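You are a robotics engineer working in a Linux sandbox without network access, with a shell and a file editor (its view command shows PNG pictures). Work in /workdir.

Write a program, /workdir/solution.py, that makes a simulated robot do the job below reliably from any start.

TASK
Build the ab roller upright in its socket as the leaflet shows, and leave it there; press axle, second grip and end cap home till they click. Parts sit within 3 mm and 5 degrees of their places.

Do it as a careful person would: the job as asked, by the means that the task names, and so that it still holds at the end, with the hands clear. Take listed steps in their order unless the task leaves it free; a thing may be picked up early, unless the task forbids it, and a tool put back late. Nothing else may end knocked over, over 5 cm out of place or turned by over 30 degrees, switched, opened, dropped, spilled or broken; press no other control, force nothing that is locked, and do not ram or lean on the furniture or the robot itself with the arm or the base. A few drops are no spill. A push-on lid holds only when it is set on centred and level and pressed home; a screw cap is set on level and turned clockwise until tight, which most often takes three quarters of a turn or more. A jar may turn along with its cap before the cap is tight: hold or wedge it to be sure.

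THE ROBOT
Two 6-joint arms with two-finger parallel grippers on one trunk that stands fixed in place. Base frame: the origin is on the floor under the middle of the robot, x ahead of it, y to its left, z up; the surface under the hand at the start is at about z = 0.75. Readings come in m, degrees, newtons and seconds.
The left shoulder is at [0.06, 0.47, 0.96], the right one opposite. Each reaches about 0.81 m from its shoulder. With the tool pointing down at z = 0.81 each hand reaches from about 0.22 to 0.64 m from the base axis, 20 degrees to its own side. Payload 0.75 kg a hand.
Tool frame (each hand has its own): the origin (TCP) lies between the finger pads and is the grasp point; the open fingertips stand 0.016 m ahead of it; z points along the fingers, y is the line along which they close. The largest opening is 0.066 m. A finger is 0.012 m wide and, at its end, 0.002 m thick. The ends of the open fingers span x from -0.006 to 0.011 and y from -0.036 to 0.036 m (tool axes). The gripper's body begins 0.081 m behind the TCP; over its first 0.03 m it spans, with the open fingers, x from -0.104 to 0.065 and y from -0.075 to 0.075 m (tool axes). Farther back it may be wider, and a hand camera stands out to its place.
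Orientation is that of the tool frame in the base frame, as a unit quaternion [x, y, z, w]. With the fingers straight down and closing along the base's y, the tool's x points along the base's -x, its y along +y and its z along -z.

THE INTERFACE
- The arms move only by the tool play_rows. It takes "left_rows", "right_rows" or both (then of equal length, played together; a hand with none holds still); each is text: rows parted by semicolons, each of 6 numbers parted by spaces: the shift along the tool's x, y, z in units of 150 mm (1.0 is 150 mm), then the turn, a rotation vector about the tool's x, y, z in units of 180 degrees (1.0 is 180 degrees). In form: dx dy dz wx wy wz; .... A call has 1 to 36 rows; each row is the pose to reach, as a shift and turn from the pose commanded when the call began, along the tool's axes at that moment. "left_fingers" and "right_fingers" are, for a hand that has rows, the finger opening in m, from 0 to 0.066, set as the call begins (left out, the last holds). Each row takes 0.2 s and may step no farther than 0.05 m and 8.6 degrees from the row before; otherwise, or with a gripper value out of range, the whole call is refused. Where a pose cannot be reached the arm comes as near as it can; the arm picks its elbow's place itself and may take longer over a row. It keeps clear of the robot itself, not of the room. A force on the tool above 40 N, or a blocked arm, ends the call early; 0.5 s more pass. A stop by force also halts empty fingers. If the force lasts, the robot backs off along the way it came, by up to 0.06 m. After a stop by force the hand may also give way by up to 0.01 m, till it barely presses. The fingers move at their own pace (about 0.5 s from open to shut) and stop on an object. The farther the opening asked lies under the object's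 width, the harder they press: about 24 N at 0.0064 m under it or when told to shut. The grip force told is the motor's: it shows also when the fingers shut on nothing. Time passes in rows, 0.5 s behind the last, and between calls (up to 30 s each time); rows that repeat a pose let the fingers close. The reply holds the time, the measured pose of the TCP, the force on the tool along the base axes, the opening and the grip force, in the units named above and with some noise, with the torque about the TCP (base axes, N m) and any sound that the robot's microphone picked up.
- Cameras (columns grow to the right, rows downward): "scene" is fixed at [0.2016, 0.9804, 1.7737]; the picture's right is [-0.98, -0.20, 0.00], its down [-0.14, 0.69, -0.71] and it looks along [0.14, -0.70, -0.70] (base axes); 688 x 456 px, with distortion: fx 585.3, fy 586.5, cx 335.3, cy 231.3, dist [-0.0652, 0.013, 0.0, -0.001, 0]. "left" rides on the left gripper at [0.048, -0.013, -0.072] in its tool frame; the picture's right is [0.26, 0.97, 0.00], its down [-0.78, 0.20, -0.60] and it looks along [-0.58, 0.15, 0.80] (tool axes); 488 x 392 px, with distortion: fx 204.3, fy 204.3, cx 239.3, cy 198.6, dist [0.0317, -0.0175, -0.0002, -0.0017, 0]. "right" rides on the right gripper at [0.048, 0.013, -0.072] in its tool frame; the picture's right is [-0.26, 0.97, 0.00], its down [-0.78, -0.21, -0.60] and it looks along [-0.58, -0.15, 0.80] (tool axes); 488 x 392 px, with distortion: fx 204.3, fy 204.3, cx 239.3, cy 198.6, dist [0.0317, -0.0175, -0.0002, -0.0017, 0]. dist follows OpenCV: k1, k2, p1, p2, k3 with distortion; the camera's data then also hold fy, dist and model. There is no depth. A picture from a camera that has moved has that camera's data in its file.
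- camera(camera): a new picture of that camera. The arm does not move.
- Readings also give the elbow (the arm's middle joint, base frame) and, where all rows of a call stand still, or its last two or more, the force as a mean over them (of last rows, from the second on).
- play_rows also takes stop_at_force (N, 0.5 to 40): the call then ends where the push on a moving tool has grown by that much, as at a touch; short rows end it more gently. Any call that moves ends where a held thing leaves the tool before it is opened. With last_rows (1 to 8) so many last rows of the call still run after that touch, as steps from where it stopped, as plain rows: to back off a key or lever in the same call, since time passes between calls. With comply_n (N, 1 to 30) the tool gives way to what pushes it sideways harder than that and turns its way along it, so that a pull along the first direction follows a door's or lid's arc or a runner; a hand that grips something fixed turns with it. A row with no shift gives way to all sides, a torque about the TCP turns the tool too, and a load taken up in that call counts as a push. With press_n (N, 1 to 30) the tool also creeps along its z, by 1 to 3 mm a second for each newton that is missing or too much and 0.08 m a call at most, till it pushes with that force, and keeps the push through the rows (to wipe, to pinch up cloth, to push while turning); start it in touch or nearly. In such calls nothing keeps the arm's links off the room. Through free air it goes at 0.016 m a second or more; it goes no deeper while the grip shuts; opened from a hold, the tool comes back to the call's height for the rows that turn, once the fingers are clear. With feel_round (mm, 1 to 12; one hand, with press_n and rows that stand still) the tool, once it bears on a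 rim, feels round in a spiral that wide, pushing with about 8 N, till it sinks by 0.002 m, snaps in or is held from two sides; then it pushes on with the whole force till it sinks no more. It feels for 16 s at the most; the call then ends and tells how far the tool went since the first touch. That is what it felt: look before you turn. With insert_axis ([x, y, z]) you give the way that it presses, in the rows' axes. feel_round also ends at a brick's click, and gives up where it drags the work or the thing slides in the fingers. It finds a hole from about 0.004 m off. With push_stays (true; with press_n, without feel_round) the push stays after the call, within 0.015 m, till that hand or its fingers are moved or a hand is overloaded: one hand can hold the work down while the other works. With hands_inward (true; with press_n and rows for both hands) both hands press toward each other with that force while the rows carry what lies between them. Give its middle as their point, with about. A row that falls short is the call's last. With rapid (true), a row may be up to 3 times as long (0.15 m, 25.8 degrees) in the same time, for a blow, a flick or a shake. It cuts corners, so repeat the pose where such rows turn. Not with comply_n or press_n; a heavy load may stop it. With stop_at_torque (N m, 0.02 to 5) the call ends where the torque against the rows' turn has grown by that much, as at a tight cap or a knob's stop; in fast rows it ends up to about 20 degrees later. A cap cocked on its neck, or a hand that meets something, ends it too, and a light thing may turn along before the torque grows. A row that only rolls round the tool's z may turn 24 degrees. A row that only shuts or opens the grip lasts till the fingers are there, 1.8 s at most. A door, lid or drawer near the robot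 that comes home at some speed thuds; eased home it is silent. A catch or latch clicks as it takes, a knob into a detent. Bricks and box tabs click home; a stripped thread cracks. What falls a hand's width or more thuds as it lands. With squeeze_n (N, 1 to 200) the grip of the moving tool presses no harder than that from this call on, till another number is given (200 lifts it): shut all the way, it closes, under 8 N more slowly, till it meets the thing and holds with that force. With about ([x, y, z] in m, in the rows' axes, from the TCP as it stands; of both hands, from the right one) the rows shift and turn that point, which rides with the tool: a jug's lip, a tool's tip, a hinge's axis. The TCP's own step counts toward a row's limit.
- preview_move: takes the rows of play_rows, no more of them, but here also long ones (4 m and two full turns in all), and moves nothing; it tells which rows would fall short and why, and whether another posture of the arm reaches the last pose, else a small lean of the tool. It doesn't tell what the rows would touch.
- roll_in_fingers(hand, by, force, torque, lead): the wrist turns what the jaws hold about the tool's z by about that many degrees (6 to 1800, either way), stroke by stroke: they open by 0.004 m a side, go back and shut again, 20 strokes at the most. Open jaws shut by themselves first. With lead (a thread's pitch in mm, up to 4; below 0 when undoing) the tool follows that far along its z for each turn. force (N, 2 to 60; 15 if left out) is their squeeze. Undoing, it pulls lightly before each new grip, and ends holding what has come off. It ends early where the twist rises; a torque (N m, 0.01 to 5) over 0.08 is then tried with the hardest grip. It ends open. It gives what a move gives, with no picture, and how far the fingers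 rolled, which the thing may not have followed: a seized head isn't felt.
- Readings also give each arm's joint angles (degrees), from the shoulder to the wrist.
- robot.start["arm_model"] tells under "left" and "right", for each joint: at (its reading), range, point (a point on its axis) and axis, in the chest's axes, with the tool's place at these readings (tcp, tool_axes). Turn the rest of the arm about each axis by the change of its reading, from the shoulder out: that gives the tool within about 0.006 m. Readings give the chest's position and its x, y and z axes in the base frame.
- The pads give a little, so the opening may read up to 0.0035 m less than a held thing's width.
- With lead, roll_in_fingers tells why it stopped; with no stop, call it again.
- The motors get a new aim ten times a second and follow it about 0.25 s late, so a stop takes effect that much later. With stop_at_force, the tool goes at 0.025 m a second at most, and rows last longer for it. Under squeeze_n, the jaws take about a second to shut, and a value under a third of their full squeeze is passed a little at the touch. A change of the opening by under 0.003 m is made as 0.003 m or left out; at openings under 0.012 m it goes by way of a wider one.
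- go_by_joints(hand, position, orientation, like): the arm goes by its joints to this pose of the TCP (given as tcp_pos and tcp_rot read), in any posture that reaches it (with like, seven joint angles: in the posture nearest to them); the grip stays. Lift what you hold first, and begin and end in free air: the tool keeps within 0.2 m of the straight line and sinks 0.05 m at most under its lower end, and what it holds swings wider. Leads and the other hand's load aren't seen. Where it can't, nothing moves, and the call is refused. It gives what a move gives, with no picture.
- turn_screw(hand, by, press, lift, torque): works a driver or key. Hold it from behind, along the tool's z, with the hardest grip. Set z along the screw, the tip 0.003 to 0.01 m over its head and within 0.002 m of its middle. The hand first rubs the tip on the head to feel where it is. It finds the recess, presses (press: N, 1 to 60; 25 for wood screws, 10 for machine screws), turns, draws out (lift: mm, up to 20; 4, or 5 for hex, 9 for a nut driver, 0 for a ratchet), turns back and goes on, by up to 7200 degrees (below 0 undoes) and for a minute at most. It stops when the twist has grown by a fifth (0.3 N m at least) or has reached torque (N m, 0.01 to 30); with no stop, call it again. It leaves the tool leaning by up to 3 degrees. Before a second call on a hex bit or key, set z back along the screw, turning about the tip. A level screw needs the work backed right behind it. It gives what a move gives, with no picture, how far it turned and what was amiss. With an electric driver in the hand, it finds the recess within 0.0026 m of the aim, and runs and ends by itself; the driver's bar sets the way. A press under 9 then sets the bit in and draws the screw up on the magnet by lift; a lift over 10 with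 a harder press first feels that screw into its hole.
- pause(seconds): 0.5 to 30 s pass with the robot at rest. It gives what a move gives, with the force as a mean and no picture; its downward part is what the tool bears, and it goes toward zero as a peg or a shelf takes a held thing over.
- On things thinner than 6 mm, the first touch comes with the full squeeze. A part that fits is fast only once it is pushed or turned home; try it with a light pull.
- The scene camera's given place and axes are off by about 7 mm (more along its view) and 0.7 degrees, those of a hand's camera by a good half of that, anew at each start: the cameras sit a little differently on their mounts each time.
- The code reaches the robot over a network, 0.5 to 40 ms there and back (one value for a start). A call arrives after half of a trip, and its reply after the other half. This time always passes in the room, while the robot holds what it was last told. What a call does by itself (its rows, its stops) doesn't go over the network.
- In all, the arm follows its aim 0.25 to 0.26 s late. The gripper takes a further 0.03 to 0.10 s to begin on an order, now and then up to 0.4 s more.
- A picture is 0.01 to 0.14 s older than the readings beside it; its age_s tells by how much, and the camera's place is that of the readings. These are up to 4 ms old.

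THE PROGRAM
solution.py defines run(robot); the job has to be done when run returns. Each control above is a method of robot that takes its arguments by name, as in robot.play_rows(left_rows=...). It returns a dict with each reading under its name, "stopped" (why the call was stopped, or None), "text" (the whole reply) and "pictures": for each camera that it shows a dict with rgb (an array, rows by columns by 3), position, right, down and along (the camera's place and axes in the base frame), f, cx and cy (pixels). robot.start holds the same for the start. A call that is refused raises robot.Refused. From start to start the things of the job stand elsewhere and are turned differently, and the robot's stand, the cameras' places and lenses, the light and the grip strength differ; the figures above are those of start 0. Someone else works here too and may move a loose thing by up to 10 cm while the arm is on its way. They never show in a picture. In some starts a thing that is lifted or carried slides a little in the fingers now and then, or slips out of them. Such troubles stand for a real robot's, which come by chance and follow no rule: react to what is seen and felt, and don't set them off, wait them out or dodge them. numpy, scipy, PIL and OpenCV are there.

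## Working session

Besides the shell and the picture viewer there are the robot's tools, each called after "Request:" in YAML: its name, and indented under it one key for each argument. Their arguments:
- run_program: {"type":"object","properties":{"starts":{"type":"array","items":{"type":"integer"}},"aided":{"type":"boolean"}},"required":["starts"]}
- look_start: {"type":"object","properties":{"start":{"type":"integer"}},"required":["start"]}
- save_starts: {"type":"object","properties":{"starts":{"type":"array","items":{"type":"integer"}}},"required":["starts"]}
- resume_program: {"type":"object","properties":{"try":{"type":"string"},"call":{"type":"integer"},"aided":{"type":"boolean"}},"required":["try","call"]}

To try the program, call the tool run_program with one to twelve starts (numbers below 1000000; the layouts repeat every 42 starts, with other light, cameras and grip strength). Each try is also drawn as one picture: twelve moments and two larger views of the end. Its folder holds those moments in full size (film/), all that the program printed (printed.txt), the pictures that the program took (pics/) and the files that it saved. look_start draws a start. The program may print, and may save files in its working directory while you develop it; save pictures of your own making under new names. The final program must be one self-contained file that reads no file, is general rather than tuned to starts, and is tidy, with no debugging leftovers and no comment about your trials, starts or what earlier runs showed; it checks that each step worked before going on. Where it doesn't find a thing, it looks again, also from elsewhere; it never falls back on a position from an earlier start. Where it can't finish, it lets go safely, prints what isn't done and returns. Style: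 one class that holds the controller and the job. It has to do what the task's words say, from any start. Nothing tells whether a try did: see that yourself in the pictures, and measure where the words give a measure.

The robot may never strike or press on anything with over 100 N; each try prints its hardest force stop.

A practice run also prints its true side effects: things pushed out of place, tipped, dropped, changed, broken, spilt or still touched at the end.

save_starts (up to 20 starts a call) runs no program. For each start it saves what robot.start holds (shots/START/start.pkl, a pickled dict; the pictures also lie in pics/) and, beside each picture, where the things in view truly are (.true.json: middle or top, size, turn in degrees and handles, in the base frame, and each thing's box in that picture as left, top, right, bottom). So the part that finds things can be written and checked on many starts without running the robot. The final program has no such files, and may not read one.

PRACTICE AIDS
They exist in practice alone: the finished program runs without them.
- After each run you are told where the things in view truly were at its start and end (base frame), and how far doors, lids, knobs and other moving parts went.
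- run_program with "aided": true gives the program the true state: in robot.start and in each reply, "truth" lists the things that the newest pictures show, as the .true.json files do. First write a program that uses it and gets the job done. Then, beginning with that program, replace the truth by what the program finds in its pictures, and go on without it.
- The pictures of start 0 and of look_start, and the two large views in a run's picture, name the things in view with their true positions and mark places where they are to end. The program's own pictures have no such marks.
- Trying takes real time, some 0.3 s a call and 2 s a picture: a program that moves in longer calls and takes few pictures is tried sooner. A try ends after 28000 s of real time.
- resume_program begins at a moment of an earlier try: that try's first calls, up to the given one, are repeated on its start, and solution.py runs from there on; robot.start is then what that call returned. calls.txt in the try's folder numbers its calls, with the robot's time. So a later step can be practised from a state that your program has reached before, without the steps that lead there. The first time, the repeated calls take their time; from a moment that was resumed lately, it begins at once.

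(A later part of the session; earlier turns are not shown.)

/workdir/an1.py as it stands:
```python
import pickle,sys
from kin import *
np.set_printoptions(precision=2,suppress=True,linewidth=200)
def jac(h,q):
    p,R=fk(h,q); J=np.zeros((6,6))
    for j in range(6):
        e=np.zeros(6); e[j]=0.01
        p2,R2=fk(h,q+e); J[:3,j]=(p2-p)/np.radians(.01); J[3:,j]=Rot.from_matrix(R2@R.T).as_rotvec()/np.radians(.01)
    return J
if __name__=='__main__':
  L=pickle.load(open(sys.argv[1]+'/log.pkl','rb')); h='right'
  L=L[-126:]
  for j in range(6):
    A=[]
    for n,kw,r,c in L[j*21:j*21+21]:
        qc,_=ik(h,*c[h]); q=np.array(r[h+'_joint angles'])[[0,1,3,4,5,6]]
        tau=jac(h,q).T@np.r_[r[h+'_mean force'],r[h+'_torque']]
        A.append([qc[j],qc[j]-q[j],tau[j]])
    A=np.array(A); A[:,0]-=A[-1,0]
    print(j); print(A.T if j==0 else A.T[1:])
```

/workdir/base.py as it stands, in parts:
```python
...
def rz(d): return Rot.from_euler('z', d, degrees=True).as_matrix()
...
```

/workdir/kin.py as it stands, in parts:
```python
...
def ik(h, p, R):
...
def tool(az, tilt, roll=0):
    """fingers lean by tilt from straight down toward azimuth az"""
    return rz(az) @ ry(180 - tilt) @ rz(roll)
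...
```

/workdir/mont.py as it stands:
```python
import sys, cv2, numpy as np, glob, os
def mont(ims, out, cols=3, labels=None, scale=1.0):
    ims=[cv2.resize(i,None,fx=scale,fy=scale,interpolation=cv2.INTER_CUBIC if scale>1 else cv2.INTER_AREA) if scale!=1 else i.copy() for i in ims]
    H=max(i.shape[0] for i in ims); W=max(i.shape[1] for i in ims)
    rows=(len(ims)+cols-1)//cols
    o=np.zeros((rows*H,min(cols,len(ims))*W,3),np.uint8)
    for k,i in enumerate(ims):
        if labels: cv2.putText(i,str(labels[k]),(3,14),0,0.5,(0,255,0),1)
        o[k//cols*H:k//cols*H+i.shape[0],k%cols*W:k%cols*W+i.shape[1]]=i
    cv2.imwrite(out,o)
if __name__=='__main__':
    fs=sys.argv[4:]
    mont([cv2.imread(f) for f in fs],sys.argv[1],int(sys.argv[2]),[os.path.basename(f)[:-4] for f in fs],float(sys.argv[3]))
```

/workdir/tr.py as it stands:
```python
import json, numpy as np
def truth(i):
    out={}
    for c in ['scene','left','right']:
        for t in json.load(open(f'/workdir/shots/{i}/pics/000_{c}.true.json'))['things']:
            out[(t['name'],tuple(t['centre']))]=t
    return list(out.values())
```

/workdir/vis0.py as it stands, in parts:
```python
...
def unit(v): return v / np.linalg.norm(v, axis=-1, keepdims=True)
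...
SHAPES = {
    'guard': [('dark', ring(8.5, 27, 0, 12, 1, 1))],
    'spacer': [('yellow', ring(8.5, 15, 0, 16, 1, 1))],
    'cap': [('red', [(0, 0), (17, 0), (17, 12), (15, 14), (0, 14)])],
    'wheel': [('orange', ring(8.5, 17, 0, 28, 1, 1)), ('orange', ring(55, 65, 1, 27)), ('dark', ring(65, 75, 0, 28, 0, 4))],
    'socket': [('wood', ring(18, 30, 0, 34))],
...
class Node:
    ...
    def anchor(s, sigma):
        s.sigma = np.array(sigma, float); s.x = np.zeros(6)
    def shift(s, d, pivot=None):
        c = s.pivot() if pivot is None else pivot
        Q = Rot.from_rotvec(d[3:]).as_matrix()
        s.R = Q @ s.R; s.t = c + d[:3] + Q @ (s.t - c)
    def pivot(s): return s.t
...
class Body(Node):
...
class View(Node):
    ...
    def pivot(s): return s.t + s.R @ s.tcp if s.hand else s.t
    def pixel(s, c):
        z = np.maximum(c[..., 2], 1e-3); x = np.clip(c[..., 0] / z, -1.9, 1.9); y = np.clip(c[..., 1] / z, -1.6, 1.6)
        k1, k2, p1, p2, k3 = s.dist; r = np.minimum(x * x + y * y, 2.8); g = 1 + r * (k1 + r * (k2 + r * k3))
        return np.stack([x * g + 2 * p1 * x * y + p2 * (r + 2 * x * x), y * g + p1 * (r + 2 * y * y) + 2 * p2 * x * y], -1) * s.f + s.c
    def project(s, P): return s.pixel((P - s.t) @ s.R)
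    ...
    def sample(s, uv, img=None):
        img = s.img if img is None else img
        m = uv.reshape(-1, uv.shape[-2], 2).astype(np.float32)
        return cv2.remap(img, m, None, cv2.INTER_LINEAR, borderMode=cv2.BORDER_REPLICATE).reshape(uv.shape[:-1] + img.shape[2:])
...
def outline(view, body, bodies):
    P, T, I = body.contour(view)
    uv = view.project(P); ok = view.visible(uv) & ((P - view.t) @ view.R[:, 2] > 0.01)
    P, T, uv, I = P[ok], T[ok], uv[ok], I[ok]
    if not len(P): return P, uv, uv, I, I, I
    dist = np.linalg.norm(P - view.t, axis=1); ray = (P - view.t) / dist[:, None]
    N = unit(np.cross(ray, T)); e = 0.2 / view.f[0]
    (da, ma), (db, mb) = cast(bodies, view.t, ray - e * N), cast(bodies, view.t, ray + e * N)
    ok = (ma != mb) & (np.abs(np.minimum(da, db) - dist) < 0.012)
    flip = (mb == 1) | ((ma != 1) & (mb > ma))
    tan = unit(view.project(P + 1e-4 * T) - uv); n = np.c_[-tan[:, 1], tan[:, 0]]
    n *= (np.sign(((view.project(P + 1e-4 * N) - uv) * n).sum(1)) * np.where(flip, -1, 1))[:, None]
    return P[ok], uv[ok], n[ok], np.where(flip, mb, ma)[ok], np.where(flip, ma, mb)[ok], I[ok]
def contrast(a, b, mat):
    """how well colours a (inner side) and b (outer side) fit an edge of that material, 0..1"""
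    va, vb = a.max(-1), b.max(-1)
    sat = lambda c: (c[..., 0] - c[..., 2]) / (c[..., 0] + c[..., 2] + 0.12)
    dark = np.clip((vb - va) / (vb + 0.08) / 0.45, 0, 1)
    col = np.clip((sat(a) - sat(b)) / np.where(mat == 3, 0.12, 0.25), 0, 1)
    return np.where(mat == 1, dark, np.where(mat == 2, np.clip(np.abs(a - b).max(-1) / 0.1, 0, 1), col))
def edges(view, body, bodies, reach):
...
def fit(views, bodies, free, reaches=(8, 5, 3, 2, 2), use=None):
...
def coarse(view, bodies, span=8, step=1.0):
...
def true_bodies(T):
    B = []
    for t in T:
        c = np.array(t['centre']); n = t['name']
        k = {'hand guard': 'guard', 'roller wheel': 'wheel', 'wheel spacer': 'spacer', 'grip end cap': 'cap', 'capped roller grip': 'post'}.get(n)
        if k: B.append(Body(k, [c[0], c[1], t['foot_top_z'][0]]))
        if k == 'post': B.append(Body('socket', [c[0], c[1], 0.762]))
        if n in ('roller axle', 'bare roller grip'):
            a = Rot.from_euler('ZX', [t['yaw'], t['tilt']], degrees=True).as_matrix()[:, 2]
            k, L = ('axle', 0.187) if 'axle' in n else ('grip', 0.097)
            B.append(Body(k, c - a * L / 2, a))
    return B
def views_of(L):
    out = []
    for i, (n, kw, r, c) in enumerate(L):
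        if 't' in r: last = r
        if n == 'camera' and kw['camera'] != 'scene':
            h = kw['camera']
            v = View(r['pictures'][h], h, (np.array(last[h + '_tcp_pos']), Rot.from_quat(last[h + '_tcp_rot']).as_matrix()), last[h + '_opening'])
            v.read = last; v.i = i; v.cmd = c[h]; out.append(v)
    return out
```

View /workdir/v/a.png

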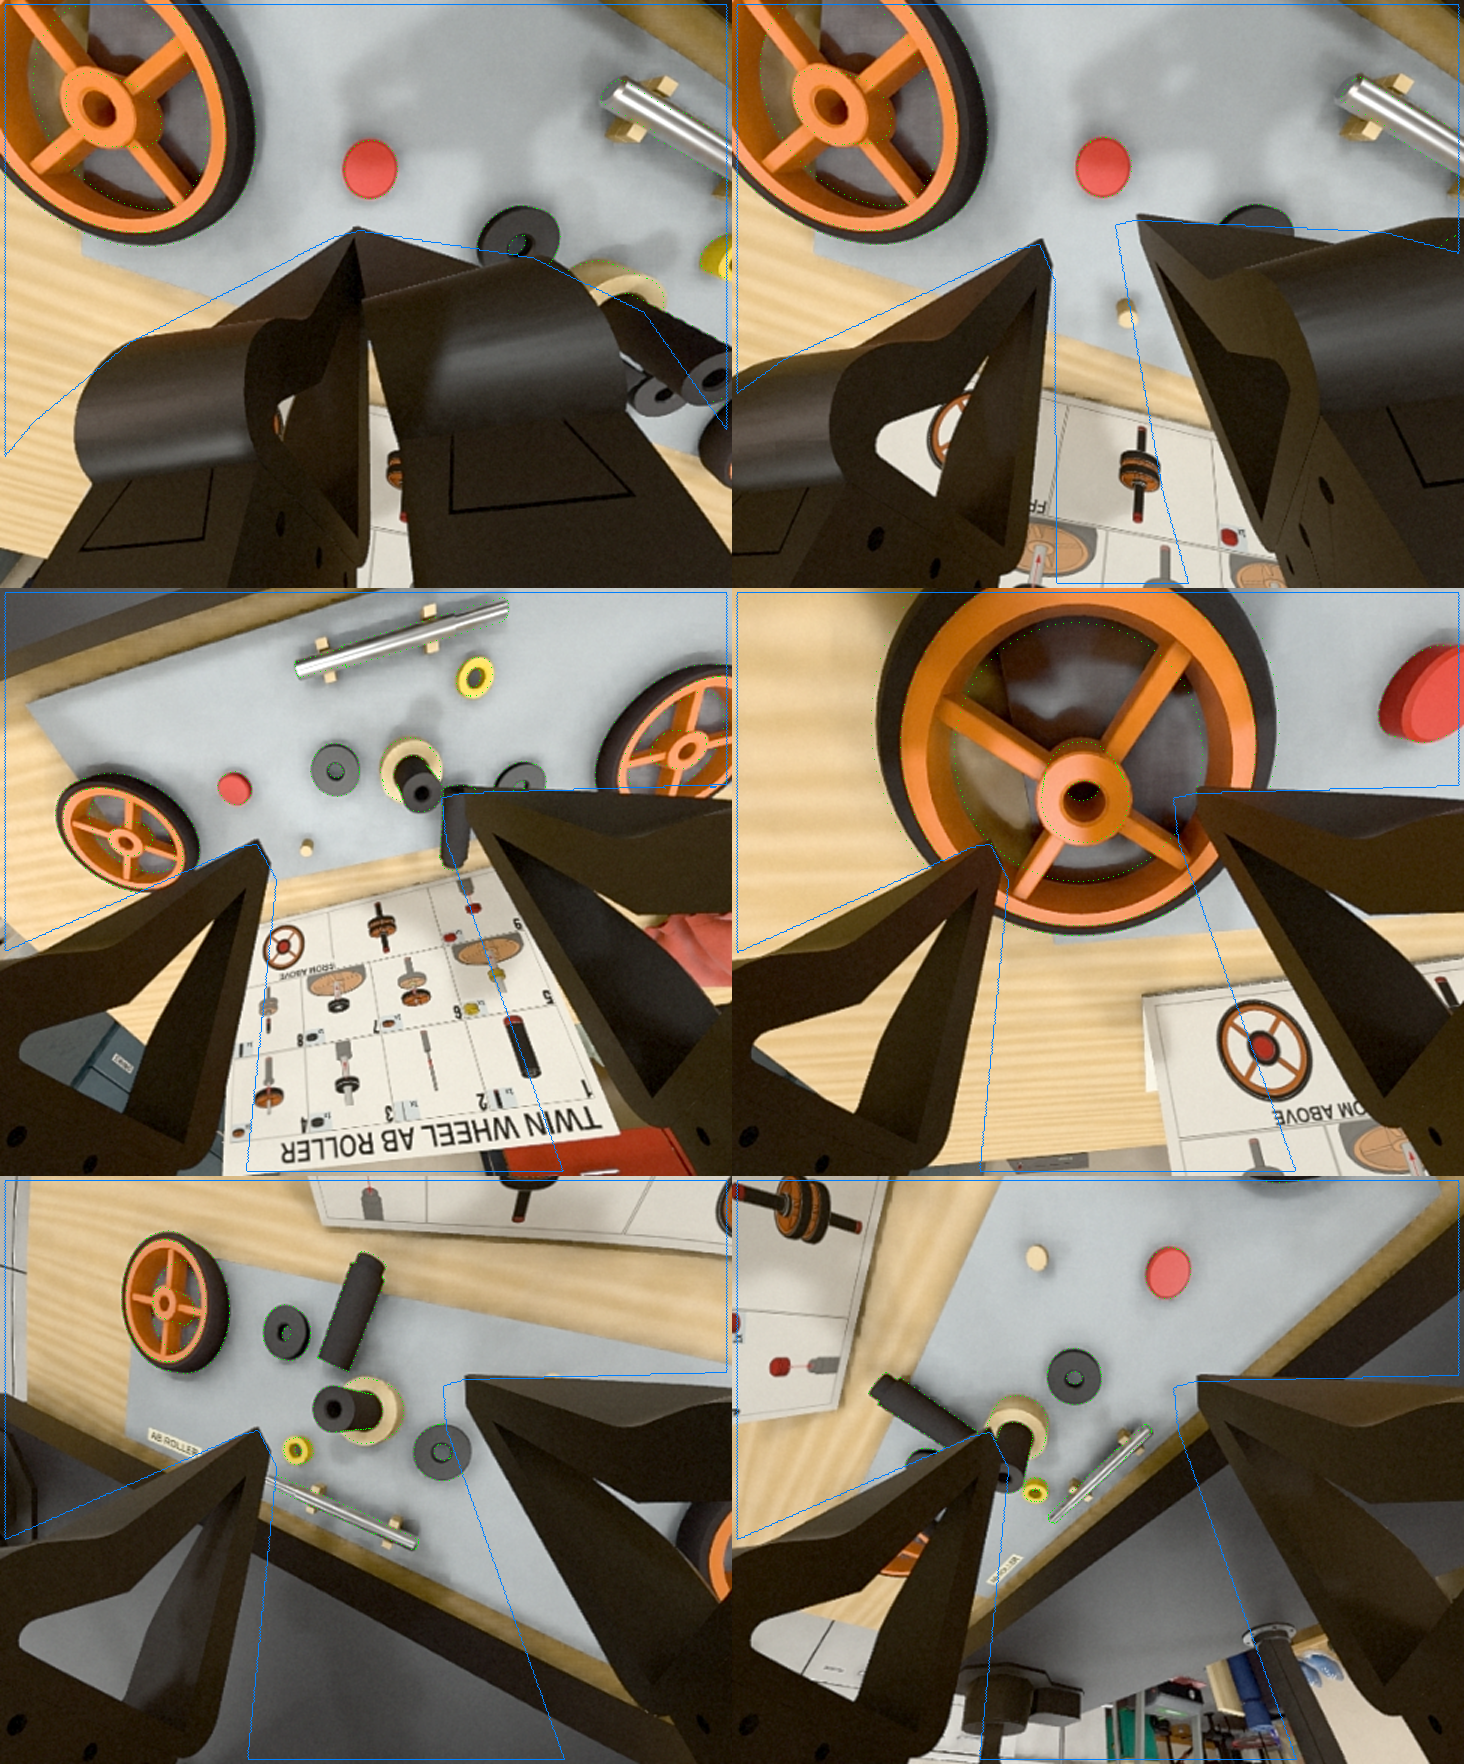

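```bash
cd /workdir; python3 - <<'E'
s=open('vis0.py').read()
s=s.replace("            k, L = ('axle', 0.187) if 'axle' in n else ('grip', 0.097)\n","            k, L = ('axle', 0.187) if 'axle' in n else ('grip', 0.097)\n            if k == 'axle': a = -a\n")
s=s.replace("    ok = (ma != mb) & (np.abs","    ok = (ma != mb) & ~((ma * mb == 0) & (ma + mb == 4)) & (np.abs")
open('vis0.py','w').write(s)
E
cat > an3.py <<'E'
import pickle,sys,time
import vis0
from vis0 import *
from tr import truth
import scipy.sparse as sp
np.set_printoptions(precision=2,suppress=True,linewidth=200)
sets=[]
for st,f in ((8,'008_start8'),(16,'008_start16'),(33,'008_start33'),(0,'005_start0')):
    L=pickle.load(open(f'runs/{f}/log.pkl','rb'))
    B=true_bodies(truth(st)); V=views_of(L); del L
    V=V[5:38]+V[43:] if st else V[3:5]+V[6:]
    use=[b for b in B if b.kind not in('grip','axle')]
    keep=[]
    for v in V:
        sc=coarse(v,B); v.anchor([.01]*3+[.05]*3); o=fit([v],B,[v],(8,8,5,3,2,2),use)
        if o is not None and len(o[0])>100: keep.append(v)
    sets.append((st,B,keep))
kinds=list(SHAPES); off={}; n=0
for k in kinds: off[k]=n; n+=2*len(Body(k,[0,0,0]).seg)
col={}; sig=[0.0007]*n
for st,B,V in sets:
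    for b in B: col[id(b)]=n; n+=6; sig+=[.0005,.0005,1e-4,1e-6,1e-6,1e-6] if b.kind not in('grip','axle','post') else [.001]*3+[.02,.02,.02] if b.kind!='post' else [.0005,.0005,1e-5,.005,.005,1e-6]
    for v in V: col[id(v)]=n; n+=6; sig+=[.02]*3+[.1]*3
    for h in ('left','right'): col[st,h]=n; n+=1; sig+=[0.5]
sig=np.array(sig); x=np.zeros(n)
for it in range(7):
    Js=[];rs=[];ws=[]
    for st,B,V in sets:
        for v in V:
            for b in B:
                P,q,nn,w,I=edges(v,b,B,3 if it<4 else 2)
                if not len(P): continue
                uv=v.project(P); G=np.stack([((v.project(P+1e-5*e)-uv)*nn).sum(1)/1e-5 for e in np.eye(3)],1)
                J=np.zeros((len(P),n))
                for node,sg in ((b,1),(v,-1)): J[:,col[id(node)]:col[id(node)]+6]=sg*np.c_[G,np.cross(P-node.pivot(),G)]
                l=(P-b.t)@b.R; gr=(G*(unit(l*[1,1,0])@b.R.T)).sum(1); gz=G@b.R[:,2]
                for j,i in enumerate(I):
                    if i<100: J[j,off[b.kind]+2*i]=gr[j]; J[j,off[b.kind]+2*i+1]=gz[j]
                    else:
                        i-=100; u=(l[j,2]-b.seg[i,1])/(b.seg[i,3]-b.seg[i,1]); J[j,off[b.kind]+2*i]=gr[j]*u; J[j,off[b.kind]+2*max(i-1,0)]+=gr[j]*(1-u)
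                br=np.sign(v.sample((q+1.5*nn)[None])[0].sum(1)-v.sample((q-1.5*nn)[None])[0].sum(1))*(b.kind in('guard','post','grip','wheel'))
                J[:,col[st,v.hand]]=br
                Js.append(sp.csr_matrix(J*sig)); rs.append(((q-uv)*nn).sum(1)-br*x[col[st,v.hand]]*.5); ws.append(w)
    J=sp.vstack(Js); r=np.concatenate(rs); w=np.concatenate(ws); d=0*x
    for sc in (2,1,1) if it<4 else (1,.6,.6):
        W=w/(1+((r-J@d)/sc)**2)**2
        H=(J.T@sp.diags(W)@J).toarray()+np.eye(n); d=np.linalg.solve(H,J.T@(W*r)-x)
    x+=d; e=d*sig; print(it,np.median(abs(r)),np.median(abs(r-J@d)))
    for k in kinds:
        i=off[k]
        for m,p in SHAPES[k]:
            for j in range(len(p)): p[j]=(p[j][0]+e[i]*1000,p[j][1]+e[i+1]*1000); i+=2
    for st,B,V in sets:
        for o in B+V: o.shift(e[col[id(o)]:col[id(o)]+6])
        for b in B: b.seg=Body(b.kind,b.t).seg
sd=np.sqrt(np.diag(np.linalg.inv(H)))*sig
for k in kinds: print(k,[(m,np.round(p,2).tolist()) for m,p in SHAPES[k]])
print([(st,h,round(x[col[st,h]]*.5,2)) for st,_,_ in sets for h in ('left','right')])
out=[]
C=np.linalg.inv(H)
for st,B,V in sets:
    for v in V:
        k=col[id(v)]
        out.append(dict(st=st,h=v.hand,i=v.i,R=v.R,t=v.t,R0=v.R0,t0=v.t0,tcp=v.tcp,tool=v.tool,read={a:b for a,b in v.read.items() if a!='pictures'},cmd=v.cmd,C=C[k:k+6,k:k+6]*np.outer(sig[k:k+6],sig[k:k+6])))
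pickle.dump(out,open('poses.pkl','wb'))
E
time python3 an3.py
```

```text
0 0.39350882917641594 0.14294152229851975
1 0.14735114199965052 0.12462159619129898
2 0.1227921019933721 0.1176462062321151
3 0.11907769739627398 0.11745801715716728
4 0.11609476697656733 0.11152339414048573
5 0.11123461740708199 0.11045989969738955
6 0.11041462977332313 0.10987021590763439
guard [('dark', [[8.3, 1.11], [27.08, 1.06], [27.11, 1.13], [27.29, 10.61], [27.27, 10.66], [9.55, 11.95], [7.75, 10.36], [7.95, 1.69]])]
spacer [('yellow', [[8.96, -0.0], [15.22, -0.23], [15.28, -0.07], [15.86, 15.15], [15.83, 15.27], [8.85, 15.85], [8.13, 14.19], [8.65, 0.8]])]
cap [('red', [[0.0, 0.0], [17.17, -0.11], [17.39, 11.61], [15.28, 13.83], [0.0, 14.0]])]
wheel [('orange', [[9.5, 0.0], [16.0, 0.0], [17.0, 1.0], [17.0, 27.0], [16.0, 28.0], [9.5, 28.0], [8.5, 27.0], [8.5, 1.0]]), ('orange', [[65.55, 1.0], [65.81, 27.35], [55.0, 27.0], [55.0, 1.0]]), ('dark', [[72.43, 0.48], [75.2, 4.55], [75.23, 23.14], [71.64, 28.34], [65.81, 27.35], [65.53, 0.0]])]
socket [('wood', [[31.82, 0.18], [31.82, 33.55], [19.0, 34.14], [18.36, 0.0]])]
post [('dark', [[0.0, 0.0], [19.34, 0.0], [16.69, 95.89], [17.41, 99.7], [0.0, 100.0]])]
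grip [('dark', [[0.0, 0.0], [17.1, 0.14], [17.12, 3.54], [17.16, 86.09], [14.33, 86.09], [12.99, 96.52], [0.0, 97.0]])]
axle [('steel', [[0.0, 0.0], [3.67, 0.77], [2.78, 1.84], [2.78, 44.46], [7.77, 44.84], [7.65, 184.79], [6.17, 186.38], [0.0, 187.0]])]
[(8, 'left', np.float64(-0.08)), (8, 'right', np.float64(-0.3)), (16, 'left', np.float64(-0.28)), (16, 'right', np.float64(-0.07)), (33, 'left', np.float64(-0.29)), (33, 'right', np.float64(-0.1)), (0, 'left', np.float64(0.0)), (0, 'right', np.float64(-0.01))]
real	1m33.208s
user	1m30.287s
sys	0m2.880s
```

```bash
cd /workdir; cat > an4.py <<'E'
import pickle
from an1 import *
D=pickle.load(open('poses.pkl','rb'))
def prep(st,h):
    out=[]
    for d in D:
        if (d['st'],d['h'])!=(st,h): continue
        p0=d['t0']+d['R0']@d['tcp']; R0=d['R0']@d['tool']; p=d['t']+d['R']@d['tcp']
        q,_=ik(h,p0,R0); e=np.r_[p-p0,Rot.from_matrix(d['R']@d['R0'].T).as_rotvec()]
        out.append(dict(q=q,e=e,J=jac(h,q),R=R0,p=p0,C=d['C'],dq=ik(h,*d['cmd'])[0]-q,i=d['i'],h=h))
    return out
U=np.array([1000]*3+[57.3]*3)
def fitm(S,feat,show=False):
    A=[];b=[]
    for s in S:
        W=np.linalg.inv(np.linalg.cholesky(s['C']*0.25+np.diag([.0003**2]*3+[.001**2]*3)))
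        F,sig=feat(s); A.append(W@F*sig); b.append(W@s['e'])
    A=np.vstack(A); b=np.concatenate(b); x=np.linalg.solve(A.T@A+np.eye(A.shape[1]),A.T@b)
    res=np.array([s['e']-feat(s)[0]@(x*sig) for s in S])
    return x*sig,res,np.sqrt(np.mean((b-A@x)**2))
def blk(R): return np.kron(np.eye(2),R)
def f0(s): return np.c_[s['J'],blk(s['R']),np.eye(6)[:,[0,1,5]]],np.r_[[.05]*6,[.004]*3,[.01]*3,.001,.001,.003]
if __name__=='__main__':
  for st in (8,16,33):
    for h in ('right','left'):
        S=prep(st,h); x,res,chi=fitm(S,f0)
        print(st,h,'chi %.1f'%chi,'dq',np.degrees(x[:6]),'mount',x[6:12]*U,'res',res.std(0)*U)
        if st==16 and h=='right':
            for s,r in zip(S,res): A=blk(rz(s['q'][0])).T; print(s['q'].round(0),(A@s['e']*U).round(1),(A@r*U).round(1),s['dq'].round(1))
E
python3 an4.py
```

```text
8 right chi 1.6 dq [-0.13 -0.29  0.15  0.37 -0.88  1.9 ] mount [ 0.02 -3.26  4.26 -0.18  0.01  0.08] res [0.55 0.46 0.5  0.1  0.14 2.18]
8 left chi 9.4 dq [-0.74  0.48 -0.66  1.89  2.62  4.17] mount [ 0.67 -4.5   2.4   0.01  0.05  0.17] res [2.04 3.96 0.46 0.11 0.15 2.92]
16 right chi 1.5 dq [-1.1  -0.13  0.46  3.24  0.82 -2.41] mount [-1.74 -3.67 -2.62 -0.27 -0.28 -0.1 ] res [0.99 0.41 0.69 0.21 0.31 1.1 ]
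[ 37.  14. 103.   0.  72.  -0.] [-0.5 -4.5  1.7  3.5  0.8 -0.5] [-0.5  0.1 -0.1 -0.1 -0.1 -0. ] [ 0.2  0.3 -0.4 -0.1  0.1  0. ]
[ 16. -20. 113.   0.  87.  16.] [ 0.6 -1.5  0.6  3.8  0.7  1. ] [ 0.  -0.6 -0.2  0.4 -0.1  0. ] [ 0.3 -0.3  0.2 -0.3  0.4  0.6]
[ 42.  -7. 100.   0.  87.  42.] [-3.3 -3.6  1.   3.2  0.7  1. ] [-0.   0.3  0.  -0.  -0.  -0. ] [ 0.2  0.4 -0.3 -0.1  0.   0.4]
[57. 16. 70. -0. 94. 57.] [-5.5 -5.6  0.6  2.9  0.8  1.4] [-0.1  0.6 -0.6 -0.3  0.1  0. ] [-0.4 -0.1  0.4  0.2 -0.3 -0.2]
[ 13.  -5. 122.   1.  63.  -0.] [ 0.6 -2.6  1.3  3.5  0.5 -0.4] [-0.6 -0.1 -0.   0.3 -0.3 -0.1] [ 0.1 -0.3  0.3 -0.7 -0.4  0.1]
[ 13.   7. 130.   1.  43.  -1.] [ 0.2 -5.2  1.9  2.8  0.4 -1.3] [-0.5 -0.3  0.2  0.3 -0.4 -0.1] [ 0.   0.8  0.6 -0.9 -0.8  0.5]
[ 13.   0. 141.   1.  25.  89.] [-5.  -5.8 -0.1  1.2  0.8  4.8] [ 0.2  0.1  0.2 -0.  -0.1  6.3] [-0.2 -0.6  0.4 -1.2 -0.1  1.3]
[ 13.  -1. 144.   2.  17. 159.] [-4.  -2.3 -0.5  1.3  1.4 -1.8] [ 0.5  0.3  0.2  0.5  0.1 -0. ] [-0.1 -0.7  0.5 -1.6 -0.   1.5]
[ 13.  -5. 147.   2.  13.  -1.] [-0.3 -9.9  0.5  1.5  0.5 -1.6] [ 0.1  0.1 -0.   0.4 -0.3 -0. ] [-0.1 -0.6  0.4 -1.7 -0.1  1. ]
[ 13.  -8. 117.   0.  72.  -1.] [ 1.5 -1.8  1.2  3.7  0.7  0.1] [ 0.1 -0.1  0.1  0.3 -0.1 -0. ] [ 0.2 -0.7 -0.5 -0.5  0.3  0.6]
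[ 43.  -7. 120.  -1.  58. 153.] [-4.2 -3.5  1.4  3.5  2.  -0.3] [ 2.2 -4.1  1.6  1.3  0.7 -0.1] [ 0.1  0.5  0.2 -0.1 -0.   0.3]
[  49.   -1.  111.    2.   35. -160.] [-4.7 -2.9 -2.   1.4  1.2 -0.4] [-0.6  0.4 -0.6 -0.1 -0.2  0. ] [-0.1  0.5 -0.6  0.8 -0.3 -0.7]
[ 50.   2. 106.   0.  78. -10.] [-0.9 -3.6  1.3  3.4  0.9  0. ] [-0.4  0.5 -0.1 -0.2 -0.  -0.1] [ 0.1  0.6 -0.6  0.1  0.3  0.1]
[  58.    3.   97.   11.   66. -109.] [-0.9 -0.3  1.4  2.6  0.9  0.7] [-0.6  0.9 -1.7 -0.2 -0.2 -0. ] [-0.2  0.5 -0.8  0.7 -0.2 -0.6]
[  41.   11.   88.   -0.   81. -102.] [1.1 0.8 2.2 3.5 1.5 0.7] [0.1 0.1 1.  0.  0.  0.1] [ 0.   0.8 -0.9 -0.1  0.2  0.1]
[54. 10. 92. 16. 55. 54.] [-4.8 -8.4 -0.2  2.   0.2  0.2] [-0.2  0.7 -0.6 -0.2 -0.  -0. ] [ 0.2 -1.   0.2  0.2 -0.   0.4]
[ 55.  16.  75.   1.  84. -12.] [-1.4 -5.5  0.8  3.   0.8  1.2] [-0.6  0.8 -0.5 -0.3 -0.1  0. ] [ 0.1  0.5 -0.6  0.1  0.3 -0.3]
[ 53.  -8. 108.   0.  78.  76.] [-6.5 -2.4  0.7  2.7  0.8  0.5] [ 0.   0.7 -0.2 -0.2  0.  -0.1] [-0.1 -0.6  0.5  0.1 -0.1 -0. ]
[ 66.  -4. 109.  -4.  32. 125.] [-9.  -7.2 -7.   0.8  1.2 -0.7] [-0.4  1.2 -1.5 -0.3  0.   0.1] [-0.2  0.7  0.1  1.1 -0.2 -1.1]
[ 69.   3. 106. -21.  35. 104.] [-10.7 -11.1  -6.9   1.    1.4  -0.9] [-0.3  0.1 -1.1 -0.2  0.1 -0. ] [-0.1  0.4 -0.6  1.1 -0.2 -1.1]
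[ 56.   1.  97.  -0.  84. 154.] [-4.9  0.6  1.4  3.1  1.8  0.7] [ 1.8 -0.9  0.1  0.2  0.5 -0. ] [-0.2 -0.7 -0.5  0.3  0.1  0.3]
[ 42.   4. 102.  20.  50. 161.] [-4.1 -2.1  2.1  1.8  0.5  0.2] [-0.5  0.3  0.2 -0.  -0.2  0. ] [ 0.1  0.3  0.4  0.2 -0.2  0.5]
[ 47. -14. 123. -22.  40. -46.] [-1.9 -6.4 -1.2  2.   1.8 -0.5] [ 0.2 -0.5  0.6  0.  -0.   0. ] [ 0.1 -0.5  0.2 -0.2  0.1  0. ]
[ 57.  23.  64.  -3.  80. -99.] [-0.9 -1.1  0.1  2.7  1.5  1.3] [-0.4  0.8 -0.3 -0.2 -0.1  0.1] [-0.1  0.5 -0.5  0.4 -0.1 -0. ]
[  56.   23.   75.   -1.   77. -158.] [-4.6  0.6  0.5  2.5  1.5  0.6] [-0.7  0.4 -0.3 -0.3 -0.1  0. ] [-0.1 -1.4  1.   0.3 -0.5 -0.3]
[ 60. -16. 129.  -5.  39.  83.] [-8.7 -7.4 -3.9  1.4  1.  -0.6] [-0.2  0.3 -0.6 -0.2  0.  -0. ] [-0.1 -0.4  0.1  0.6 -0.1 -0.2]
[ 46.   7.  87.  -2.  79. -32.] [ 0.3 -3.5  1.2  3.3  1.1  0.9] [-0.2  0.6  0.5 -0.1 -0.1  0.1] [-0.2  0.5 -0.6  0.2  0.1 -0.4]
[  50.   25.   74.    1.   76. -157.] [-4.1  0.4  1.8  2.6  1.3  0.6] [-1.   0.3  0.5 -0.3 -0.2 -0. ] [ 0.1  0.5 -0.7  0.3 -0.2 -0.3]
[ 57.  22.  78.  -1.  71. -23.] [-1.2 -7.1  0.3  3.   1.   0.6] [-0.3 -0.  -0.8 -0.2 -0.1  0. ] [ 0.1 -1.3  0.5  0.  -0.1  0.3]
[ 44.  -2. 101.  -0.  78. -36.] [ 0.7 -2.5  1.4  3.3  1.   0.6] [-0.3  0.3  0.5 -0.1 -0.1  0. ] [ 0.1 -0.6  0.2 -0.   0.2  0.1]
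[ 65.  17.  86.  -0.  78. -66.] [-0.8 -2.8  0.   3.2  1.3  0.4] [-0.4  0.1 -1.2 -0.4  0.  -0. ] [-0.   0.3 -0.3  0.3  0.  -0.3]
[ 34.  -3. 105.  16.  58.  47.] [-2.7 -6.2  1.2  2.3  0.   0.4] [-0.2  0.6  0.7  0.  -0.1  0. ] [ 0.1 -0.7  0.5 -0.2 -0.5  0.8]
16 left chi 1.0 dq [ 0.66  0.16 -0.2  -2.45  0.32 -1.79] mount [-2.35  0.71  1.58  0.13  0.15 -0.07] res [0.42 0.29 0.52 0.08 0.13 0.86]
33 right chi 1.0 dq [-0.77 -0.33  0.64  2.33 -1.11  2.67] mount [ 1.2   2.25 -8.73 -0.05 -0.17  0.11] res [0.39 0.58 0.34 0.16 0.1  1.74]
33 left chi 7.9 dq [-0.01  0.29 -0.47 -0.58  0.37  1.17] mount [-9.33  0.55  9.07  0.15 -0.25  0.05] res [2.71 1.18 2.22 0.74 0.59 1.5 ]
```

```bash
cd /workdir; ls
python3 -c "
from an4 import *
for st,h in ((8,'left'),(33,'left')):
    S=prep(st,h); K=S
    for it in range(4):
        x,res,chi=fitm(K,f0)
        c=[r@np.linalg.solve(s['C']*.25+np.diag([.0003**2]*3+[.001**2]*3),r) for s,r in zip(K,res)]
        k=int(np.argmax(c)); print(chi,np.degrees(x[:6]),x[6:12]*U,res.std(0)*U,'drop',K[k]['i'],K[k]['q'],res[k]*U); K=K[:k]+K[k+1:]
"
```

```text
an1.py
an2.py
an3.py
an4.py
base.py
kin.py
mont.py
pics
poses.pkl
runs
shots
solution.py
start0
tr.py
v
vis0.py
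zoom.py
9.411232352365742 [-0.74  0.48 -0.66  1.89  2.62  4.17] [ 0.67 -4.5   2.4   0.01  0.05  0.17] [2.04 3.96 0.46 0.11 0.15 2.92] drop 93 [-15.91 -20.19 112.49  -0.65  87.88 -15.66] [-11.36 -22.5   -0.73  -0.23   0.14  10.17]
6.759051147427703 [-0.71  0.59 -0.8   1.92  2.65  4.24] [ 0.77 -4.49  2.3  -0.03  0.02  0.17] [0.55 0.51 0.45 0.1  0.15 2.42] drop 109 [-21.43   8.03  98.07  -0.85  75.14   0.25] [-1.   -1.51 -0.62 -0.07 -0.06 10.04]
1.19783573070868 [-0.65  0.59 -0.82  1.9   2.66  4.34] [ 0.81 -4.3   2.25  0.01  0.04  0.17] [0.5  0.43 0.43 0.1  0.15 1.73] drop 105 [-21.47  12.14 125.34  -1.79  23.26 160.87] [ 0.24  0.55 -0.11 -0.21  0.21  1.72]
0.8724136558218683 [-0.65  0.57 -0.79  1.92  2.65  4.34] [ 0.8  -4.25  2.3   0.03  0.04  0.17] [0.51 0.42 0.43 0.09 0.15 1.74] drop 142 [-37.6   22.86  74.99   1.64  87.64 103.17] [-1.68 -0.73  0.27  0.25 -0.46 -0.01]
7.920707546305859 [-0.01  0.29 -0.47 -0.58  0.37  1.17] [-9.33  0.55  9.07  0.15 -0.25  0.05] [2.71 1.18 2.22 0.74 0.59 1.5 ] drop 105 [-36.07   7.3  132.13  -0.42  21.04 160.28] [13.83 -4.3  11.41  3.75  3.05 -3.5 ]
4.424334182054115 [ 0.17 -0.15  0.07 -0.72  0.05  1.  ] [-10.66   0.68  10.17   0.06   0.07   0.04] [0.41 0.47 0.24 0.1  0.09 1.39] drop 99 [-36.16   5.48 110.1   -0.28  64.82   0.07] [-1.08 -1.36 -0.24  0.22 -0.13 -7.41]
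0.7719669935522793 [ 0.16 -0.12  0.04 -0.77  0.05  1.  ] [-10.72   0.75  10.03   0.07   0.07   0.04] [0.31 0.39 0.22 0.1  0.09 0.06] drop 107 [-36.26   4.4  135.56  -1.24  15.25   0.88] [-0.2  -0.61  0.01  0.19 -0.12 -0.07]
0.7334154580320604 [ 0.17 -0.11  0.04 -0.77  0.04  0.96] [-10.72   0.78   9.97   0.07   0.07   0.04] [0.31 0.38 0.23 0.1  0.08 0.06] drop 139 [-58.33  28.94  71.87   3.71  88.65 -14.86] [-0.03 -0.55 -0.13  0.07  0.11  0.03]
```

```bash
cd /workdir
cat > an5.py <<'E'
import pickle
from vis0 import *
from scipy.optimize import least_squares
from mont import mont
np.set_printoptions(precision=2,suppress=True,linewidth=200)
V=[]
for i in range(40):
    d=pickle.load(open(f'shots/{i}/start.pkl','rb'))
    for h in ('left','right'):
        v=View(d['pictures'][h],h,(np.array(d[h+'_tcp_pos']),Rot.from_quat(d[h+'_tcp_rot']).as_matrix())); v.o=d[h+'_opening']; v.g=len(V); V.append(v)
for h in ('left','right'):
    S=[v for v in V if v.hand==h]
    print(h,np.mean([-v.tcp@v.tool for v in S],0)*1000,np.std([-v.tcp@v.tool for v in S],0)*1000,np.mean([v.tool for v in S],0).round(4).tolist(),np.std([v.tool for v in S],0).max(),np.ptp([v.f for v in S],axis=0),np.ptp([v.c for v in S],axis=0),np.min([v.dist for v in S],0),np.max([v.dist for v in S],0))
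g=80
for st in (8,16,33):
    W=views_of(pickle.load(open(f'runs/008_start{st}/log.pkl','rb')))
    for h in ('left','right'):
        S=[v for v in W if v.hand==h]
        for v in S[2:6]: v.o=v.read[h+'_opening']; v.g=g; V.append(v)
        g+=1
v=V[1]
px=np.array([[[110,200],[155,176],[164,193],[134,305]],[[350,149],[296,142],[296,163],[365,305]]],float)
X=[]
for k,sg in enumerate((-1,1)):
    ray=np.c_[(px[k]-v.c)/v.f,np.ones(4)]@v.tool; e=-v.tcp@v.tool
    P=e+ray*((sg*.033-e[1])/ray[:,1])[:,None]; X.append(P*[1,sg,1]-[0,.033,0])
X=np.mean(X,0); print(X*1000)
u=np.r_[np.linspace(0,.92,14),np.linspace(1.2,1.8,6),np.linspace(2.05,3,20)]
def pts(X,v,m):
    k=np.minimum(u.astype(int),2); f=(u-k)[:,None]; P=X[k]*(1-f)+X[k+1]*f; T=unit(X[k+1]-X[k])
    uv=[];n=[]
    for sg in (-1,1):
        Q=(P+[0,v.o/2,0])*[1,sg,1]-m[...,None,:3]
        a=v.pixel(Q@v.tool.T+v.tcp); t=unit(v.pixel((Q+1e-4*T*[1,sg,1])@v.tool.T+v.tcp)-a)
        uv.append(a); n.append(t[...,::-1]*[1,-1]*-sg)
    return np.concatenate(uv,-2),np.concatenate(n,-2)
M=np.zeros((g,3)); G=np.stack(np.meshgrid(*[np.arange(-.011,.0111,.001)]*3),-1).reshape(-1,3)
for v in V:
    if v.o>.06:
        uv,n=pts(X,v,G); sc=contrast(v.sample(uv-2.5*n),v.sample(uv+2.5*n),1).mean(1); M[v.g]=G[sc.argmax()]; v.sc=sc.max()
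for reach in (6,5,3,2,2):
    obs=[]
    for v in V:
        uv,n=pts(X,v,M[v.g]); s=np.arange(-reach,reach+.01,.25); c=v.sample(uv[:,None]+s[:,None]*n[:,None]).max(-1)
        gr=c[:,4:]-c[:,:-4]; w=np.maximum(gr-.6*gr.max(1,keepdims=True),0)+1e-9; off=(w*s[2:-2]).sum(1)/w.sum(1)
        obs.append((uv+off[:,None]*n,n,gr.max(1)>.1))
    def res(x):
        Xx=x[:12].reshape(4,3); Mm=x[12:].reshape(-1,3)
        return np.concatenate([((pts(Xx,v,Mm[v.g])[0]-q)*n).sum(1)*ok for v,(q,n,ok) in zip(V,obs)]+[Mm.ravel()/.01,(Xx-X).ravel()/.01,Mm.mean(0)/1e-4])
    x=np.r_[X.ravel(),M.ravel()]
    for it in range(2):
        r=res(x); J=np.stack([(res(x+1e-6*e)-r)/1e-6 for e in np.eye(len(x))],1); d=0*x
        for k in range(4):
            W=1/(1+((r+J@d)/max(.5,reach/4))**2); W[-3:]=1; d=-np.linalg.solve((J.T*W)@J,J.T@(W*r))
        x+=d
    X=x[:12].reshape(4,3); M=x[12:].reshape(-1,3); print(np.median(abs(r[r!=0])),(X*1000).round(2).tolist())
print(M.std(0)*1000,abs(M).max(0)*1000,M[0:80:2].mean(0)*1000,M[1:80:2].mean(0)*1000); print(M[80:]*1000)
E
time python3 an5.py
python3 - <<'E'
import pickle,cv2
from vis0 import *
from kin import *
from mont import mont
ims=[]
for st in (7,9,16,14):
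    d=pickle.load(open(f'/workdir/shots/{st}/start.pkl','rb')); v=View(d['pictures']['scene'])
    im=(255*v.img[...,::-1]**.6).astype(np.uint8).copy()
    for z,x in ((0.833,0.18),):
        P=np.array([[x,y,z] for y in np.linspace(-.6,.6,25)]); 
        for p in v.project(P): cv2.circle(im,tuple(p.astype(int)),1,(0,255,0),-1)
    for h in ('left','right'):
        p=np.array(d[h+'_tcp_pos']); R=Rot.from_quat(d[h+'_tcp_rot']).as_matrix()
        for q in v.project(np.array([[0,0,0],[-.104,0,-.081],[-.104,0,-.111],[.065,0,-.081],[0,.075,-.081],[0,-.075,-.081],[0,0,-.2]])@R.T+p): cv2.circle(im,tuple(q.astype(int)),2,(0,0,255),-1)
    ims.append(im)
mont(ims,'/workdir/v/a.png',2)
E
```

```text
left [ 49.22 -12.72 -71.83] [0.16 0.17 0.15] [[0.2565, 0.9665, 0.0001], [-0.7759, 0.2059, -0.5964], [-0.5764, 0.1529, 0.8027]] 0.001058413842920812 [0. 0.] [0. 0.] [ 0.03 -0.02 -0.   -0.    0.  ] [ 0.03 -0.02 -0.   -0.    0.  ]
right [ 47.77  14.87 -72.42] [0.17 0.19 0.15] [[-0.2564, 0.9666, 0.0003], [-0.7757, -0.2056, -0.5966], [-0.5766, -0.1533, 0.8025]] 0.0011019868159884117 [0. 0.] [0. 0.] [ 0.03 -0.02 -0.   -0.    0.  ] [ 0.03 -0.02 -0.   -0.    0.  ]
[[ 23.12   0.   -26.87]
 [  7.27   0.    18.46]
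 [ -5.3    0.    21.66]
 [-10.15   0.   -43.35]]
0.27661694679035576 [[21.14, 9.61, -28.0], [9.44, -0.15, 15.9], [-0.72, -0.39, 15.19], [-19.54, 4.15, -58.74]]
0.23974665985826327 [[15.84, 16.22, -18.57], [8.92, 0.21, 17.08], [-1.08, -0.11, 16.38], [-23.3, 6.07, -42.38]]
0.19393723639461902 [[13.68, 13.1, -9.06], [8.65, 0.4, 17.64], [-1.2, -0.03, 16.59], [-22.09, 5.71, -41.66]]
0.17928574615393492 [[13.28, 12.26, -7.19], [8.67, 0.37, 17.56], [-1.17, -0.05, 16.55], [-21.35, 5.48, -39.88]]
0.174474404140334 [[13.03, 11.8, -6.01], [8.67, 0.36, 17.56], [-1.18, -0.05, 16.56], [-20.74, 5.31, -38.14]]
[3.53 2.45 4.65] [10.75  6.45 13.74] [-0.16 -0.29 -0.84] [ 0.46 -2.31  0.53]
[[  0.74  -4.74   2.87]
 [ -0.14  -3.53   4.53]
 [ -2.55   0.72   3.08]
 [ -1.57  -4.05  -1.3 ]
 [-10.37   0.86  11.02]
 [  1.65   2.16  -7.59]]
real	1m20.381s
user	1m21.366s
sys	0m0.991s
```

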